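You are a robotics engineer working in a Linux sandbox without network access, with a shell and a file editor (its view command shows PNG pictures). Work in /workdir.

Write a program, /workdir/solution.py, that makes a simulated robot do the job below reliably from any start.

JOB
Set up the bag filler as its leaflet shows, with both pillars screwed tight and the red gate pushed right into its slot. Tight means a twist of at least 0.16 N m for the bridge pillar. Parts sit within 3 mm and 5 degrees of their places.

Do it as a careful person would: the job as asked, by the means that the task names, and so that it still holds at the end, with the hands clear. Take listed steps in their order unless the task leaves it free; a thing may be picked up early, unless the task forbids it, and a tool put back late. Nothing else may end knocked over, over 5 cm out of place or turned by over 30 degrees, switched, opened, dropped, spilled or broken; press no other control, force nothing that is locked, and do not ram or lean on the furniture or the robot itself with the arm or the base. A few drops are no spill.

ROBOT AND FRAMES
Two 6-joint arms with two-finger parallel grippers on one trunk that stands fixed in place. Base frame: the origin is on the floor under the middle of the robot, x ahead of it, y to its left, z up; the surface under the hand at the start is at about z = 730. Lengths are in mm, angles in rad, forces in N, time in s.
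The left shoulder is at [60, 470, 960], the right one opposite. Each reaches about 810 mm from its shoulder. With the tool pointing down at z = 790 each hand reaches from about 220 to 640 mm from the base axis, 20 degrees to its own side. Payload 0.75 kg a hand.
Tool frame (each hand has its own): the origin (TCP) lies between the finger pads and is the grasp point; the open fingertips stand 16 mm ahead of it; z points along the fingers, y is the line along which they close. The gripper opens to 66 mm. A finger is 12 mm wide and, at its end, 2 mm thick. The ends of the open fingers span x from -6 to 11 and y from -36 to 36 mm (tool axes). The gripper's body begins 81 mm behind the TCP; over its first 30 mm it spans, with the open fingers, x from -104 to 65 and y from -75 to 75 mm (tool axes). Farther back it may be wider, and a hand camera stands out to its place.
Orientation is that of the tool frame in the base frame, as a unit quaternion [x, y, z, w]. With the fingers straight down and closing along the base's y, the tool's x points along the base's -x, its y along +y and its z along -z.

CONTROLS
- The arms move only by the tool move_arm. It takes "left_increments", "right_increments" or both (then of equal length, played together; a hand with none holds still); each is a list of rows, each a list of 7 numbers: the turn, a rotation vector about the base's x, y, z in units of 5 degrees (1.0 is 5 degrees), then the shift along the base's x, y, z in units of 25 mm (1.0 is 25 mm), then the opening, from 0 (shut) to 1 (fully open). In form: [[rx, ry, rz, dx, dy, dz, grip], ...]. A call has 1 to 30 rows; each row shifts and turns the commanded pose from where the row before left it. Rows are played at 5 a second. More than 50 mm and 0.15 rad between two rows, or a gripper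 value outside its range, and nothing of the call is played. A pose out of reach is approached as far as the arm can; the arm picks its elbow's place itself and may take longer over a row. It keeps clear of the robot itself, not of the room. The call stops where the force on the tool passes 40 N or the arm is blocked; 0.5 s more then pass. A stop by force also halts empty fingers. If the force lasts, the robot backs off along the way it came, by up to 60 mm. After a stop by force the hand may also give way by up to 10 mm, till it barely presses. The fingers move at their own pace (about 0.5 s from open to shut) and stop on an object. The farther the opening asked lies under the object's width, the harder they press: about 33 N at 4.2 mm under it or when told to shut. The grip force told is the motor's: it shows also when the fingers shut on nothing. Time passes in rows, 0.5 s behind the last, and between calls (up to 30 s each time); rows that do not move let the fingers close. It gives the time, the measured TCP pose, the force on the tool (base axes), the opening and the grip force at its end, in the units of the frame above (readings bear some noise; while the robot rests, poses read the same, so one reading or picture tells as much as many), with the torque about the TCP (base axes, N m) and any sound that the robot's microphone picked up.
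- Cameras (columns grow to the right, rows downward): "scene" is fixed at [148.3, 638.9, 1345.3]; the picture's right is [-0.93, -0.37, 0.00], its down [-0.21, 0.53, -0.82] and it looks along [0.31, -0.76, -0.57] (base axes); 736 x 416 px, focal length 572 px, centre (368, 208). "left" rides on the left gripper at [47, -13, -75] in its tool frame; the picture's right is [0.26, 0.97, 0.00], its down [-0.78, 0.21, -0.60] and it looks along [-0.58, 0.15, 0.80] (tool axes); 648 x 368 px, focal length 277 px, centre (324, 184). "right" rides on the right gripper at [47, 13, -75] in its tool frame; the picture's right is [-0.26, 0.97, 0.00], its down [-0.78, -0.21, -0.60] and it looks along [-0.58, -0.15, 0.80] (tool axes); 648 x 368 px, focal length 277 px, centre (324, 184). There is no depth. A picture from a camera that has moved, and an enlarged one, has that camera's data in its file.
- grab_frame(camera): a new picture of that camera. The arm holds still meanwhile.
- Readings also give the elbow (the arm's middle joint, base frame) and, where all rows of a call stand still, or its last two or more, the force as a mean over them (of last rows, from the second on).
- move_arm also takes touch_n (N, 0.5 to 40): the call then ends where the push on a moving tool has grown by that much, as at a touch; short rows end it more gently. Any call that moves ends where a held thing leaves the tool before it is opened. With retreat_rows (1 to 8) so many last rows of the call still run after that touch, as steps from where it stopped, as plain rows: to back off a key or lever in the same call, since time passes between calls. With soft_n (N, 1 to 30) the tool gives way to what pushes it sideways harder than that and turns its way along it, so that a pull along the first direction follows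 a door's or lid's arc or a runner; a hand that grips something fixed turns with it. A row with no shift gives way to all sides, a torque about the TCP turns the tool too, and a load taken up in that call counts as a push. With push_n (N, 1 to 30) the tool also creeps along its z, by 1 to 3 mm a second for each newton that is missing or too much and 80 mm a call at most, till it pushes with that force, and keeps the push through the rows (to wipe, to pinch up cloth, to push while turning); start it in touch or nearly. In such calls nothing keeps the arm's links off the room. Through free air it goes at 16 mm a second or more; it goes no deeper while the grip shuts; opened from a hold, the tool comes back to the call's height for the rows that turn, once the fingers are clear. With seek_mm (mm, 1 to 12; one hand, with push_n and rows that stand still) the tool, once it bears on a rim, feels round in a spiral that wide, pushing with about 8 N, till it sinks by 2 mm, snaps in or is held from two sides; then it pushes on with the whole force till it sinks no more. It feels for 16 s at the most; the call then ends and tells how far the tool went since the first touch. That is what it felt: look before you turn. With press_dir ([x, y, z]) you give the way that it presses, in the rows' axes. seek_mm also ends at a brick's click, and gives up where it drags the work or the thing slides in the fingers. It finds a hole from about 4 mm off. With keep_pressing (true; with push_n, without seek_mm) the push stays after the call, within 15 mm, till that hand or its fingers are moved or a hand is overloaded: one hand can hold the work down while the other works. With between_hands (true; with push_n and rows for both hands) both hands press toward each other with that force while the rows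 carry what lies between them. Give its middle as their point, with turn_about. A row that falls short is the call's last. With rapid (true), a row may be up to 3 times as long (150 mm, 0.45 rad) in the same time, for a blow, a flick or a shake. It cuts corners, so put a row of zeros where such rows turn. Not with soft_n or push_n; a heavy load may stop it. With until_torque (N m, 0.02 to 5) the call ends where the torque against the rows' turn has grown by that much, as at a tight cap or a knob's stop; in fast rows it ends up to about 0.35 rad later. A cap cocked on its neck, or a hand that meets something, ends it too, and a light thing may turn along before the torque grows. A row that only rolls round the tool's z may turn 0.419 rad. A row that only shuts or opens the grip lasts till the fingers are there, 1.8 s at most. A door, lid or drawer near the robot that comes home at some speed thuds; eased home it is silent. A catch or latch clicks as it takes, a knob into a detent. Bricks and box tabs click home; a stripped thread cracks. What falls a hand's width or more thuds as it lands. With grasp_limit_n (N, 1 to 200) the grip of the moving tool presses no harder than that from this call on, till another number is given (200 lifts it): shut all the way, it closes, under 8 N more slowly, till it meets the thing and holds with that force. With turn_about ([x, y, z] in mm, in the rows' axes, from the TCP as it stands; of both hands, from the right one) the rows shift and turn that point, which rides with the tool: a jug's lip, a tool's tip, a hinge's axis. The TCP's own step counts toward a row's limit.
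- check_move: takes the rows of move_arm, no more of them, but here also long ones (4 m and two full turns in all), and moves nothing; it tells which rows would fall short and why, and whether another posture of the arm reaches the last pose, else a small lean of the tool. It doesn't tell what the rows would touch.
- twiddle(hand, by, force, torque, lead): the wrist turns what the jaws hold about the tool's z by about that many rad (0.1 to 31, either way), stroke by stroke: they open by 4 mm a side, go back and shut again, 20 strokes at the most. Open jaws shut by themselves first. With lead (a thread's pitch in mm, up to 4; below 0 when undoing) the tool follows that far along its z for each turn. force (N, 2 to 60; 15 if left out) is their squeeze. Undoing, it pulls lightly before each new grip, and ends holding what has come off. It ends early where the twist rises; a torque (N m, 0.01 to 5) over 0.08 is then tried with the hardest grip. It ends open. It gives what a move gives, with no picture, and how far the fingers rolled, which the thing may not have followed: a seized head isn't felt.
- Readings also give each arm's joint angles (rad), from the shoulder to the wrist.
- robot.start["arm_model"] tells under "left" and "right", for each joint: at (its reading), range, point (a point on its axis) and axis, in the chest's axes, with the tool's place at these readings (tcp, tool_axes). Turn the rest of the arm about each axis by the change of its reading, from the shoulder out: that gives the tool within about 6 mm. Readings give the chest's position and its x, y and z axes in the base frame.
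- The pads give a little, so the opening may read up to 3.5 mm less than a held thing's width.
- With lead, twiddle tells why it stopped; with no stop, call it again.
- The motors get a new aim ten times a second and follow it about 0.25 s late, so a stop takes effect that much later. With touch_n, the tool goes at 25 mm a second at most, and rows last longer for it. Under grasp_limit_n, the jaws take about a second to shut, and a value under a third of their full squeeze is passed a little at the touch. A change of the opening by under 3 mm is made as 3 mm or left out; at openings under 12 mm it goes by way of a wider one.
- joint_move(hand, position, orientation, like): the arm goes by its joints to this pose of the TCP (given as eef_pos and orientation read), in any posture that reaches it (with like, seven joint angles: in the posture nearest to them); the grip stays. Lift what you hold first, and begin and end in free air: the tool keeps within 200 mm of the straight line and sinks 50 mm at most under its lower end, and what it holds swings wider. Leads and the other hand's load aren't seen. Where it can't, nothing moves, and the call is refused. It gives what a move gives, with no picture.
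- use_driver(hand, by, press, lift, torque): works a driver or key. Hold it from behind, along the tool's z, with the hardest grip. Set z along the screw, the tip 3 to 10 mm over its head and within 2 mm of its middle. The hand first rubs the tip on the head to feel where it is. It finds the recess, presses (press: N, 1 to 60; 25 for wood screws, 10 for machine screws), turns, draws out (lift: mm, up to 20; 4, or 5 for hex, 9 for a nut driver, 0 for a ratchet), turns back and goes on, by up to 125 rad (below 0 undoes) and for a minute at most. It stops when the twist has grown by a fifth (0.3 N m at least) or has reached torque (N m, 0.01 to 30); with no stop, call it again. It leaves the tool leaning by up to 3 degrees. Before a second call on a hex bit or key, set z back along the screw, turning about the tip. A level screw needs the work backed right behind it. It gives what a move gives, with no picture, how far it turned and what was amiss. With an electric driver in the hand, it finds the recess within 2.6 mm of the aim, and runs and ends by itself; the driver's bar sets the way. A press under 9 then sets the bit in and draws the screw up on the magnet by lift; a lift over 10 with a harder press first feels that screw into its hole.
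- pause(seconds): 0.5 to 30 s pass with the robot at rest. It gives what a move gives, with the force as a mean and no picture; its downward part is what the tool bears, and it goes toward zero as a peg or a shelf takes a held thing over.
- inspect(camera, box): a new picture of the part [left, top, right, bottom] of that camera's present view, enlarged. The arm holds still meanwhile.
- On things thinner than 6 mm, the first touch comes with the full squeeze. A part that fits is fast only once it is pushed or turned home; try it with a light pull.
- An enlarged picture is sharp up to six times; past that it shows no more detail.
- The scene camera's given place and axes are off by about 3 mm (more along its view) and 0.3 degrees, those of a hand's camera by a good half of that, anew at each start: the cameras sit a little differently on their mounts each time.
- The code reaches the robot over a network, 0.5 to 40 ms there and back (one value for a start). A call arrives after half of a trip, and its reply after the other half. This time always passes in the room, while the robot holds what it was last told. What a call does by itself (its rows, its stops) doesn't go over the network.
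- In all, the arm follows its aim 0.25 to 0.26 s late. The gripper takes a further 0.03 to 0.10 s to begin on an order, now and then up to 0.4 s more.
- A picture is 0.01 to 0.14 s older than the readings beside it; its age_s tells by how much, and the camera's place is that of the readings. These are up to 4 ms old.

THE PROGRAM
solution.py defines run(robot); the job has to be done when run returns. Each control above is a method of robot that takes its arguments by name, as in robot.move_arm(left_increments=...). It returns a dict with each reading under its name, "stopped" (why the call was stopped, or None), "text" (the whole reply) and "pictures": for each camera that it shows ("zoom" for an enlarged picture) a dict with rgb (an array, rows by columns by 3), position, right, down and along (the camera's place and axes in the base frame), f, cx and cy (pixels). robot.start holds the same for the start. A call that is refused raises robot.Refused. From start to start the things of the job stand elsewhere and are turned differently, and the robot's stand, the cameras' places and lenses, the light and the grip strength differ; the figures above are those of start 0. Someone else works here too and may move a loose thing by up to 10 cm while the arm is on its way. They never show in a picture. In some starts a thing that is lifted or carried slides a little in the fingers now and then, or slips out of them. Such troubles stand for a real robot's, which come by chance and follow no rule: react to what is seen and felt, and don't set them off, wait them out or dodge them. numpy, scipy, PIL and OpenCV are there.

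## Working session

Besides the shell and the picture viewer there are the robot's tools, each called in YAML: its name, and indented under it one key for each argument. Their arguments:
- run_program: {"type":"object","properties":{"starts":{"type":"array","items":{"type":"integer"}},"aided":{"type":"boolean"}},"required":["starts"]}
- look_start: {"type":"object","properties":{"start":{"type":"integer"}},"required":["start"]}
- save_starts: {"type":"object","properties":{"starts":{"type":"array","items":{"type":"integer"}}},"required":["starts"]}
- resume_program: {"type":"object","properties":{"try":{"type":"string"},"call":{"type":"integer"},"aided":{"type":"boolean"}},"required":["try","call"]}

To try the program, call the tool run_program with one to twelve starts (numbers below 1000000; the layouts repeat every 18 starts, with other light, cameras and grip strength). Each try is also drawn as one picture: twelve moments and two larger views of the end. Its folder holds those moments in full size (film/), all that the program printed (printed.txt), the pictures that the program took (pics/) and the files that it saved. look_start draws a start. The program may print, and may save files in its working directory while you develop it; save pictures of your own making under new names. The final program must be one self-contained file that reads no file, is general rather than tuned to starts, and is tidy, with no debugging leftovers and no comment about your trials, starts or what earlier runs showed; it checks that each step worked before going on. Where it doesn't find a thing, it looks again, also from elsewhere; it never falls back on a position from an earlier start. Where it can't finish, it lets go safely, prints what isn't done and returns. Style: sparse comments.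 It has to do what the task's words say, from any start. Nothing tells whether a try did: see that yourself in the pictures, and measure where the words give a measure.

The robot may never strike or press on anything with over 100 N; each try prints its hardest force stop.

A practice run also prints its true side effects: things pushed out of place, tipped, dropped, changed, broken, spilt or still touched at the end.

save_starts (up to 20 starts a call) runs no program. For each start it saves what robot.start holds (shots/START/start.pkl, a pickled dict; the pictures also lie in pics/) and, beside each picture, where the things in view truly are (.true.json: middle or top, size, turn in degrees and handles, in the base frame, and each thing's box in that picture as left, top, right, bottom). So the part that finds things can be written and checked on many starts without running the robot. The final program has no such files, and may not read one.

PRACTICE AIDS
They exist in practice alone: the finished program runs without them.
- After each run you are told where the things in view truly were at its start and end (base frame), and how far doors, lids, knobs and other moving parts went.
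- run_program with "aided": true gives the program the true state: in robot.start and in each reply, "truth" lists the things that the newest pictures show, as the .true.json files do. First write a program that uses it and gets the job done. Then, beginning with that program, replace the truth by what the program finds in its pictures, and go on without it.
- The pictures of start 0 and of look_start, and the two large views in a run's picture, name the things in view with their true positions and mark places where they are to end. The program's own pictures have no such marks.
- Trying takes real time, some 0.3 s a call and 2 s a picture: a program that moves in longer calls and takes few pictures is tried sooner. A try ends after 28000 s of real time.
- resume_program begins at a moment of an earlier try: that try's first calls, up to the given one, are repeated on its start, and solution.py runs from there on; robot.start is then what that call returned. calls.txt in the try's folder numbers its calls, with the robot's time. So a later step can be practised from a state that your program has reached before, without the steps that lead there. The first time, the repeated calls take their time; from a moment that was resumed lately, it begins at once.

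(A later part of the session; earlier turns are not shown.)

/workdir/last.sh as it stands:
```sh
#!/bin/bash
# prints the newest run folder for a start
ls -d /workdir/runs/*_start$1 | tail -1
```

```bash
cd /workdir && cat $(./last.sh 3)/mon.txt | cut -c1-200 | tail -n +17 | head -130
```

```text
  20 PICK pillar left t30 w24 az0>-48 to [459. -71. 760.] cost 2.1
  23   look 7 l [441.8 152.2 903.2] surp [ 0.8   0.43  0.09  0.13 -0.06  0.07] base [0. 0. 0.] cam 1.00/96 base 0.00/0
  23  watch pillar [498.72 151.93 738.88] moved [ 0.15  0.03 -0.38  0.    0.    0.  ] pillar 0.96/91
  24  grip 44 44.00 0.10 shift [ 0.36 -0.52  0.38 -0.18  0.    0.2 ]
  26   look 8 l [496.8 152.7 855.3] surp [ 0.07  0.22  0.23 -0.   -0.01  0.05] base [0. 0. 0.] cam 1.00/52 base 0.00/0
  26  watch pillar [498.85 151.62 739.01] moved [ 0.13 -0.3   0.12  0.    0.    0.  ] pillar 0.99/120
  26  settle 0 [-0.15 -1.05 -1.32 -0.05 -0.32 -0.21]
  28   look 9 l [496.7 152.6 807.5] surp [ 0.78  0.02 -0.17  0.04  0.11  0.04] base [0. 0. 0.] cam 1.00/151 base 1.00/15
  28  watch pillar [499.02 151.86 739.06] moved [0.17 0.24 0.06 0.   0.   0.  ] pillar 0.98/174
  38  settle 10 [ 0.42 -1.6   0.08 -0.08 -0.06  0.08]
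  39  grip 0 22.90 32.70 shift [ 0.02 -0.48 -0.23 -0.12 -0.12 -0.03]
  41  look 10 l [496.5 153.2 844.3] surp [-0.05  0.09  0.02  0.02  0.01 -0.  ] base [0. 0. 0.] pillar 0.96/141 cam 1.00/66 base 0.00/0 hold [ 0.01  1.07 -0.11  0.66 -0.14 -0.66]
  41 PUT
  43  look 11 l [456.8 -68.2 863.6] surp [ 0.36  0.19 -0.03 -0.03 -0.02  0.08] base [0. 0. 0.] pillar 0.92/135 cam 0.84/128 base 1.00/27 hold [ 0.13  1.03 -0.2   0.63 -0.23 -0.63]
  45  look 12 l [456.7 -68.  839.3] surp [-0.24 -0.12  0.12  0.04 -0.01 -0.04] base [ 0.03  0.08 -0.  ] pillar 0.88/130 cam 0.86/150 base 1.00/59 hold [ 0.14  1.01 -0.21  0.63 -0.22 -0.62]
  48  settle 3 [ 0.08  0.08  0.75 -0.09 -0.01  0.06]
  49  look 13 l [457.  -69.3 839.8] surp [ 0.03  0.05 -0.    0.02  0.01 -0.01] base [-0.04 -0.06 -0.01] pillar 0.93/136 cam 0.95/143 base 1.00/54 hold [ 0.16  1.01 -0.26  0.62 -0.25 -0.61]
  55  advance 10.60 -> -3.50 reached 0.37 off [-0.99  0.24  0.    0.11  0.13  0.18] F [-7.4 11.1  6.3]
  55 RELEASE
  57  grip 44 44.00 0.00 shift [-0.1   0.28  0.09  0.05  0.13  0.03]
  59  look 14 l [456.1 -69.5 871.8] surp [ 0.18  0.1   0.15  0.04 -0.01 -0.05] base [0. 0. 0.] cam 0.94/120 base 1.00/21
  59 confirm pillar [ 0.32 -0.51  0.24 -0.52 -0.48 -0.  ] pillar 0.90/119
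  60 TRUTH pillar [500, 215] y0 t0 z739 | pillar [459, -68] y-48 t0 z760 | base [460, 0] y0 t0 z739
  60 SCREW
  60  STROKES right 0 130.14 170.00
  63  grip 40 40.00 0.00 shift [ 0.3   0.31  0.09  0.11 -0.04 -0.  ]
  64  look 15 r [460.2 -73.8 873.7] surp [ 1.19 -0.64 -0.44 -0.03  0.07 -0.  ] base [-0.09  0.   -0.09] cam 0.87/229 base 1.00/86
  66  settle 2 [ 0.17 -0.34  3.9  -0.06 -0.1   0.06]
  68  look 16 r [459.4 -72.5 829.1] surp [-0.4  -0.08 -0.12  0.06 -0.08  0.03] base [ 0.05 -0.12 -0.07] cam 0.88/257 base 1.00/109
  70  look 17 r [461.7 -70.5 830.4] surp [ 0.52  0.97  0.04 -0.34  0.02 -0.02] base [-0.02  0.05 -0.02] cam 0.86/270 base 0.90/114
  72  look 18 r [457.4 -70.8 831.6] surp [ 0.02 -0.09  0.1   0.14  0.06  0.01] base [-0.55  1.24 -0.01] cam 0.95/53 base 0.90/97
  76  settle 4 [ 0.4   0.21 -0.24  0.45 -0.34  0.39]
  77  grip 0 23.20 9.60 shift [-0.13 -0.12 -0.03  0.   -0.01 -0.  ]
  79  twist 0.01 F [-14.9 -14.5  -1.1] M [ 0.15 -0.21  0.01]
  82  grip 40 40.30 0.10 shift [ 0.91  0.61  1.2   0.03 -0.26 -0.01]
  84  look 19 r [458.4 -68.7 831.8] surp [ 0.02  0.    0.01  0.05  0.02 -0.01] base [ 0.02 -0.15  0.06] cam 0.95/54 base 0.86/98
  87  settle 3 [-0.06 -0.38 -0.74  0.19  0.26  0.04]
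  88  grip 0 22.90 9.70 shift [-0.61 -0.72 -1.3  -0.11  0.04 -0.4 ]
  90  twist 0.03 F [-14.6 -13.9   4.1] M [-0.05 -0.16  0.03]
  93  grip 40 40.00 0.00 shift [ 0.18  1.4  -0.74  0.36 -0.01 -0.04]
  95  look 20 r [456.5 -68.7 830.2] surp [ 0.11 -0.09 -0.09 -0.01 -0.03 -0.  ] base [0.01 0.19 0.01] cam 0.96/54 base 0.91/96
 105  settle 10 [ 0.4   0.42 -0.09  0.22  0.04 -0.06]
 106  grip 0 23.20 9.60 shift [-0.48  0.32 -1.77  0.22  0.18  0.01]
 108  twist 0.00 F [-6.6 -7.1 -0.4] M [-0.11  0.22  0.  ]
 111  grip 40 40.30 0.00 shift [ 0.  -0.   0.2 -0.  -0.  -0. ]
 113  look 21 r [457.  -68.6 830.8] surp [-0.12 -0.11 -0.02  0.03  0.05  0.03] base [ 0.09 -0.03 -0.04] cam 0.96/54 base 0.89/100
 117  settle 4 [-0.37 -0.08 -0.97 -0.03  0.08  0.12]
 118  grip 0 23.20 9.90 shift [-1.32 -0.09 -1.61  0.09  0.18 -0.12]
 120  twist 0.03 F [1.8 2.4 6.2] M [-0.21  0.32  0.03]
 123  grip 40 40.30 0.00 shift [ 0.38  0.3  -0.12  0.22 -0.08 -0.04]
 125  look 22 r [457.6 -68.1 832.1] surp [-0.06  0.02 -0.03  0.03  0.03 -0.  ] base [-0.06 -0.31  0.06] cam 0.95/54 base 0.89/104
 132  settle 7 [ 0.43  0.08  0.73  0.12 -0.13  0.05]
 133  grip 0 22.90 9.40 shift [-0.05 -0.02 -0.39 -0.02 -0.02  0.16]
 135  twist 0.04 F [-10.7 -11.6   1.3] M [ 0.16 -0.3   0.04]
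 138  grip 40 40.00 0.00 shift [-0.71  1.   -0.02  0.19  0.17  0.26]
 140  look 23 r [456.6 -68.6 829.5] surp [ 0.05 -0.02 -0.12 -0.02 -0.02 -0.02] base [0.   0.26 0.01] cam 0.96/54 base 0.88/97
 147  settle 7 [ 0.01  0.08 -1.68  0.1   0.06 -0.17]
 148  grip 0 23.20 10.50 shift [-0.54 -0.2  -1.11 -0.04  0.17  0.01]
 150  twist 0.05 F [-13.2 -14.2   3.3] M [-0.05 -0.13  0.05]
 153  grip 40 40.30 0.00 shift [ 1.    0.81  0.09  0.17 -0.19 -0.  ]
 155  look 24 r [457.3 -67.1 829.9] surp [-0.01 -0.02 -0.17 -0.02 -0.01 -0.02] base [-0.01 -0.11  0.07] cam 0.95/55 base 0.89/102
 161  settle 6 [-0.07 -0.05 -0.69 -0.11  0.15 -0.11]
 162  grip 0 23.20 9.90 shift [-0.39 -0.5  -0.58 -0.03  0.17  0.12]
 164  twist 0.03 F [-12.6 -12.7   2.4] M [-0.08 -0.11  0.03]
 167  grip 40 40.00 0.10 shift [-0.63  0.29 -2.32  0.26  0.03 -0.09]
 169  look 25 r [456.7 -67.5 830.1] surp [ 0.03 -0.07  0.01  0.02  0.01  0.01] base [ 0.11  0.16 -0.12] cam 0.95/55 base 0.89/102
 177  settle 8 [ 0.3  -0.23  1.41 -0.2   0.04  0.25]
 178  grip 0 23.20 9.80 shift [-0.21 -0.18 -0.32 -0.07  0.15 -0.01]
 180  twist 0.00 F [-13.8 -12.7  -0.4] M [ 0.27 -0.15  0.  ]
 183  grip 40 40.30 0.10 shift [-0.52  0.79  0.37  0.3   0.13  0.  ]
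 185  look 26 r [457.7 -65.3 829.4] surp [-0.06 -0.07 -0.05 -0.01  0.01  0.02] base [ 0.06 -0.01 -0.  ] cam 0.95/54 base 0.89/106
 189  settle 4 [-0.02  0.13  0.25  0.02  0.18 -0.17]
 190  grip 0 23.20 9.80 shift [-0.24 -0.36 -1.34 -0.14 -0.07 -0.27]
 192  twist 0.05 F [-4.1 -5.   0.9] M [-0.19  0.14  0.05]
 195  grip 40 40.30 0.00 shift [-1.04  0.29 -2.33  0.3   0.14  0.38]
 197  look 27 r [457.4 -67.  828.7] surp [-0.02 -0.08 -0.02  0.01  0.01  0.02] base [ 0.12  0.02 -0.01] cam 0.95/55 base 0.88/103
 207  settle 10 [ 0.72  0.43  1.81  0.16 -0.28  0.14]
 208  grip 0 22.90 9.20 shift [ 0.21 -0.26 -1.99  0.05 -0.16 -0.  ]
 210  twist 0.13 F [ -8.8 -10.6   1.5] M [ 0.11 -0.15  0.13]
 213  grip 40 40.30 0.10 shift [ 0.22  0.01  0.22 -0.15 -0.07  0.14]
 215  look 28 r [458.5 -66.3 829.9] surp [ 0.02 -0.06 -0.07 -0.01 -0.01 -0.  ] base [-0.14  0.13  0.07] cam 0.95/54 base 0.87/110
 222  settle 7 [ 0.26 -0.37 -0.4  -0.14  0.14  0.06]
 223  grip 0 22.90 9.70 shift [-0.11 -0.88  0.16 -0.04  0.17  0.1 ]
 225  twist 0.13 F [-8.  -9.7  4.3] M [-0.07  0.02  0.13]
 228  grip 40 40.30 0.10 shift [ 0.18  1.2   0.85  0.47 -0.05  0.22]
 230  look 29 r [458.2 -65.  829.9] surp [-0.05 -0.05 -0.1  -0.01  0.01  0.  ] base [ 0.15 -0.19 -0.  ] cam 0.93/53 base 0.84/105
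 237  settle 7 [-0.23  0.07 -0.26 -0.03  0.07 -0.09]
 238  grip 0 22.90 9.60 shift [-0.23 -0.47 -0.41 -0.15  0.19 -0.42]
 240  twist 0.16 F [-13.1 -14.7   1.8] M [ 0.1  -0.22  0.16]
 240  TIGHTEN
 241   grip 0 22.60 31.40 shift [ 0.01  0.    0.01 -0.1   0.05 -0.1 ]
 242   twist 0.17 F [-11.6 -12.5   8.8] M [ 0.16 -0.07  0.17]
 243   twist 0.20 F [-14.2 -12.9   9.7] M [0.14 0.05 0.2 ]
 244   twist 0.27 F [-11.6 -11.5  10. ] M [-0.11 -0.15  0.27]
 245   twist 0.26 F [-15.4 -16.5  10.2] M [ 0.02 -0.21  0.26]
 246   twist 0.26 F [-3.6 -5.  12.3] M [-0.36  0.25  0.26]
 247   twist 0.30 F [-3.8 -5.5 11.2] M [-0.32  0.15  0.3 ]
 248   twist 0.30 F [-3.8 -5.6 12.5] M [-0.37  0.18  0.3 ]
 249   twist 0.33 F [-3.5 -5.5 11. ] M [-0.35  0.19  0.33]
 251  grip 40 39.70 0.10 shift [ 0.19  0.6   0.08  0.2  -0.12  0.  ]
 253  look 30 r [459.3 -66.6 868.9] surp [-0.1  -0.13 -0.04 -0.09  0.11 -0.03] base [ 0.02  0.5  -0.  ] cam 0.94/49 base 0.87/180
 254   look 31 r [459.3 -66.5 869.2] surp [ 0.01  0.1   0.33 -0.   -0.01 -0.01] base [-0.07  0.02 -0.02] cam 0.87/189 base 0.77/161
 254  confirm pillar [-0.2   0.32  0.19  0.73  0.2   0.  ] pillar 0.90/131
 255  TRUTH pillar [460, -67] y-38 t0 z755 | base [460, 1] y0 t0 z739
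 255 PICK pillar left t6 w24 az-36>-48 to [459.  67. 760.] cost 0.1
 258   look 32 l [491.  218.  919.6] surp [ 0.2  -0.63 -0.71  0.05 -0.1  -0.05] base [ 0.   -0.32 -0.03] cam 0.82/198 base 0.76/119
 258  watch pillar [499.2  212.05 738.46] moved [ 0.15  0.16 -0.34  0.   -0.   -0.  ] pillar 0.87/88
 259  grip 44 44.00 0.10 shift [ 0.15  0.11  0.23 -0.03  0.02  0.02]
 261   look 33 l [500.9 211.9 853.4] surp [-0.11 -0.2  -0.29  0.02 -0.01 -0.05] base [ 0.05 -0.2  -0.03] cam 0.93/151 base 0.80/47
 261  watch pillar [499.12 211.89 738.59] moved [-0.09 -0.16  0.12  0.    0.    0.  ] pillar 0.90/117
 261  settle 0 [-0.89 -0.65  0.36 -0.04  0.05 -0.05]
 263   look 34 l [500.9 211.6 809.6] surp [ 0.23 -0.27 -0.04  0.03  0.01 -0.01] base [0. 0. 0.] cam 0.99/140 base 1.00/20
 263  watch pillar [499.21 211.85 738.49] moved [ 0.1  -0.05 -0.1   0.   -0.    0.  ] pillar 0.94/154
 264  settle 1 [ 0.2  -0.33 -0.12 -0.02 -0.1   0.02]
 265  grip 0 22.60 33.30 shift [ 0.02  0.26 -0.73  0.03  0.08 -0.45]
 267  look 35 l [499.6 211.7 842.8] surp [-0.15 -0.23 -0.32  0.03 -0.   -0.03] base [ 0.03 -0.2  -0.02] pillar 0.91/104 cam 0.94/166 base 0.82/49 hold [-0.19  0.32 -0.16  0.22  0.01 -0.12]
 267 PUT
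 269  look 36 l [458.1  68.2 864.5] surp [-0.08  0.13 -0.51 -0.    0.02  0.02] base [-0.01 -0.3  -0.  ] pillar 0.93/106 cam 0.79/192 base 0.88/146 hold [-0.13  0.37 -0.32  0.13 -0.13 -0.12]
 271  look 37 l [458.3  66.6 836.9] surp [ 0.14  0.04  0.13 -0.    0.    0.01] base [-0.11 -0.16 -0.02] pillar 0.90/103 cam 0.88/186 base 0.89/131 hold [-0.21  0.37 -0.14  0.16  0.01 -0.13]
 281  settle 10 [-0.7  -0.64  1.54 -0.24  0.06  0.06]
 282  look 38 l [459.5  65.5 838.9] surp [-0.23 -0.01  0.04 -0.02 -0.02 -0.01] base [0.34 0.01 0.02] pillar 0.82/93 cam 0.91/181 base 0.89/135 hold [-0.14  0.35 -0.24  0.2  -0.   -0.12]
 291  settle 9 [-0.02  0.29 -0.29  0.06  0.08  0.36]
 292  look 39 l [459.5  64.9 840.6] surp [ 0.08  0.02 -0.   -0.02 -0.    0.03] base [-0.36 -0.03 -0.05] pillar 0.94/106 cam 0.92/183 base 0.88/136 hold [-0.07  0.37 -0.35  0.16 -0.13 -0.13]
 298  advance 10.60 -> -3.50 reached -0.19 off [ 0.4   0.09 -0.    0.15 -0.09 -0.26] F [-1.4  2.2  8.2]
 298 RELEASE
 300  grip 44 43.70 0.20 shift [ 0.96  0.36  0.64  0.17 -0.2  -0.02]
 302  look 40 l [461.5  64.8 870.7] surp [-0.24 -0.02  0.21 -0.01 -0.02 -0.06] base [ 0.07 -0.02 -0.  ] cam 0.93/211 base 0.91/173
 302 confirm pillar [-0.18  0.18 -0.47  0.02  0.16 -0.  ] pillar 0.85/132
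 303 TRUTH pillar [461, 69] y-12 t0 z760 | pillar [460, -67] y-38 t0 z755 | base [460, 1] y0 t0 z739
 303 SCREW
```

```bash
cd /workdir && cat $(./last.sh 3)/mon.txt | cut -c1-200 | awk '$1>=425' | head -90
```

```text
 425  twist 0.01 F [-12.4  13.4   5.8] M [-0.11 -0.19  0.01]
 428  grip 40 40.00 0.10 shift [-0.1 -0.  -0.   0.   0.   0. ]
 430  look 52 l [457.9  65.6 823.2] surp [ 0.01  0.01  0.03  0.02 -0.02 -0.  ] base [ 0.1  -0.08 -0.03] cam 0.87/59 base 1.00/118
 440  settle 10 [ 0.56 -0.44  1.69 -0.08 -0.08  0.12]
 441  grip 0 23.20 9.80 shift [ 0.28 -0.61 -1.33  0.03 -0.1  -0.36]
 443  twist 0.05 F [-7.1  7.6  3.3] M [0.12 0.05 0.05]
 446  grip 40 40.30 0.20 shift [-0.   0.   0.1 -0.   0.  -0. ]
 448  look 53 l [459.8  64.7 823.9] surp [-0.13 -0.03 -0.11 -0.03 -0.01  0.03] base [-0.02 -0.1  -0.02] cam 0.89/57 base 1.00/116
 449  settle 1 [ 0.3  -0.11  1.05 -0.18 -0.02 -0.19]
 450  grip 0 22.90 10.30 shift [-0.11 -0.06  0.99  0.17 -0.07 -0.18]
 452  twist 0.11 F [ 2.  -1.4  8. ] M [0.26 0.19 0.11]
 455  grip 40 40.30 0.00 shift [ 0.1  -0.2  -0.   -0.05 -0.15  0.  ]
 457  look 54 l [459.4  64.2 824.6] surp [-0.16 -0.05 -0.03 -0.   -0.    0.03] base [0.18 0.19 0.06] cam 0.91/59 base 1.00/120
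 458  settle 1 [ 0.28 -0.22  1.08 -0.31 -0.05 -0.35]
 459  grip 0 23.20 10.20 shift [ 0.42  0.44  0.83 -0.1  -0.04  0.08]
 461  twist 0.15 F [-11.4  11.7   1.5] M [-0.1  -0.2   0.15]
 461  TIGHTEN
 462   grip 0 22.30 32.30 shift [ 0.   -0.   -0.1  -0.   -0.   -0.03]
 463   twist 0.10 F [ 4.9 -4.3 13.7] M [0.33 0.32 0.1 ]
 464   twist 0.23 F [-1.7  0.5 13.3] M [0.32 0.27 0.23]
 465   twist 0.24 F [-1.5  1.3 13.4] M [0.35 0.28 0.24]
 466   twist 0.23 F [-12.7  11.1  11. ] M [0.05 0.   0.23]
 467   twist 0.21 F [-12.2  11.8   9.6] M [-0.01 -0.04  0.21]
 468   twist 0.24 F [-13.   13.4  10.4] M [-0.09 -0.13  0.24]
 469   twist 0.28 F [-3.5  2.  12.1] M [0.36 0.29 0.28]
 470   twist 0.25 F [-2.3  2.6 12. ] M [0.38 0.28 0.25]
 471   twist 0.24 F [-13.1  13.4  10.6] M [ 0.08 -0.05  0.24]
 472   twist 0.28 F [-14.3  14.2  10.4] M [-0.01 -0.13  0.28]
 473   twist 0.24 F [-13.8  13.    8.2] M [-0.08 -0.19  0.24]
 474   twist 0.25 F [-14.1  13.8   9.8] M [-0.03 -0.15  0.25]
 475   twist 0.30 F [-4.3  4.2 11.2] M [0.29 0.19 0.3 ]
 476   twist 0.26 F [-4.   3.3 11.1] M [0.33 0.18 0.26]
 477   twist 0.31 F [-3.6  3.1 11.4] M [0.39 0.23 0.31]
 478   twist 0.32 F [-3.7  3.5 10.4] M [0.33 0.25 0.32]
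 480  grip 40 40.60 0.00 shift [-0.1  0.   0.1  0.   0.   0. ]
 482  look 55 l [460.8  65.5 860.9] surp [-0.15  0.15  0.08  0.04  0.05  0.02] base [-0.07  0.16 -0.1 ] cam 0.96/79 base 0.99/132
 483   look 56 l [460.8  65.5 860.9] surp [ 0.03 -0.01 -0.01  0.02  0.02  0.02] base [0. 0. 0.] cam 0.98/190 base 0.99/132
 483  confirm pillar [ 0.11  0.05 -0.26  0.04 -0.12  0.  ] pillar 0.94/149
 484  TRUTH pillar [461, 69] y-19 t0 z755 | pillar [460, -67] y-38 t0 z755 | base [460, 1] y0 t0 z739
 484 PICK cup left t12 w2 az-47>-72 to [458.  -3. 755.] cost 0.3
 486   look 57 l [336.9 149.5 887.4] surp [-0.38 -0.    0.51 -0.06 -0.09 -0.01] base [-0.14 -0.06 -0.04] cam 0.85/274 base 0.65/86
 486  watch cup [368.99 150.14 738.89] moved [ 0.28  0.02  0.29 -0.   -0.   -0.  ] cup 0.88/129
 487  grip 16 16.40 0.10 shift [-0.31  0.52 -0.64 -0.16 -0.15 -0.25]
 489   look 58 l [349.5 133.5 825.4] surp [-0.36  0.15  0.02  0.1   0.01  0.05] base [0. 0. 0.] cam 0.93/165 base 1.00/12
 489  watch cup [368.87 150.03 738.84] moved [-0.12 -0.12 -0.05  0.   -0.   -0.  ] cup 0.79/141
 489  settle 0 [ 1.36  0.03 -2.28 -0.04  0.16  0.07]
 491   look 59 l [350.1 131.9 777.4] surp [-0.38  0.2   0.11 -0.   -0.02  0.  ] base [0. 0. 0.] cam 0.93/94 base 0.62/15
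 491  watch cup [369.12 149.95 738.55] moved [ 0.25 -0.08 -0.29 -0.   -0.   -0.  ] cup 0.91/124
 498  settle 7 [-0.25 -0.03 -0.51 -0.28 -0.1  -0.36]
 499  grip 0 2.50 32.90 shift [ 0.35  0.24 -0.56 -0.04  0.01 -0.02]
 501  look 60 l [352.7 132.8 812.7] surp [-0.21  0.08  0.17  0.02 -0.01  0.07] base [0. 0. 0.] cup 0.60/77 cam 0.94/92 base 0.00/0 hold [ 0.16  0.27 -0.52  0.36  1.04 -0.2 ]
 501 PUT
 503  look 61 l [434.4  -9.1 826.8] surp [-0.74 -0.04  0.1   0.03  0.04 -0.06] base [0.1  0.01 0.06] cup 0.58/75 cam 0.68/186 base 0.81/149 hold [ 0.12  0.24 -0.31  0.44  1.11 -0.17]
 505   !! look Lost the cup is not in the hand
 505  !! put Lost the cup is not in the hand
 505 Traceback (most recent call last):
  File "solution.py", line 8, in run
    job.mount(job.cup,*SEATS['cup']); job.mount(job.bridge,*SEATS['bridge'])
    ~~~~~~~~~^^^^^^^^^^^^^^^^^^^^^^^
  File "/workdir/job.py", line 267, in mount
    self.put(stage.arm, seat, depth, mm)
    ~~~~~~~~^^^^^^^^^^^^^^^^^^^^^^^^^^^^
  File "/workdir/mon.py", line 17, in g
    try: r=f(*a,**k)
           ~^^^^^^^^
  File "/workdir/job.py", line 221, in put
    self.line_up(arm, lambda: at(depth + 4), (0, 0, 0), *((.45, .008) if depth else (1.5, .01)))
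    ~~~~~~~~~~~~^^^^^^^^^^^^^^^^^^^^^^^^^^^^^^^^^^^^^^^^^^^^^^^^^^^^^^^^^^^^^^^^^^^^^^^^^^^^^^^^
  File "/workdir/job.py", line 205, in line_up
    self.look(arm)
    ~~~~~~~~~^^^^^
  File "/workdir/mon.py", line 17, in g
    try: r=f(*a,**k)
           ~^^^^^^^^
  File "/workdir/job.py", line 84, in look
    self.see_hold(arm, pic)
    ~~~~~~~~~~~~~^^^^^^^^^^
  File "/workdir/job.py", line 118, in see_hold
    raise Lost("the %s is not in the hand" % arm.held.name)
job.Lost: the cup is not in the hand
 506 TRUTH cup [458, 3] y-21 t1 z762 | bridge [321, 0] y0 t0 z741 | gate [356, 228] y0 t0 z751 | hopper [491, -190] y0 t0 z747 | cover [351, -190] y0 t0 z739 | pillar [461, 69] y-19 t0 z755 | pillar [
```

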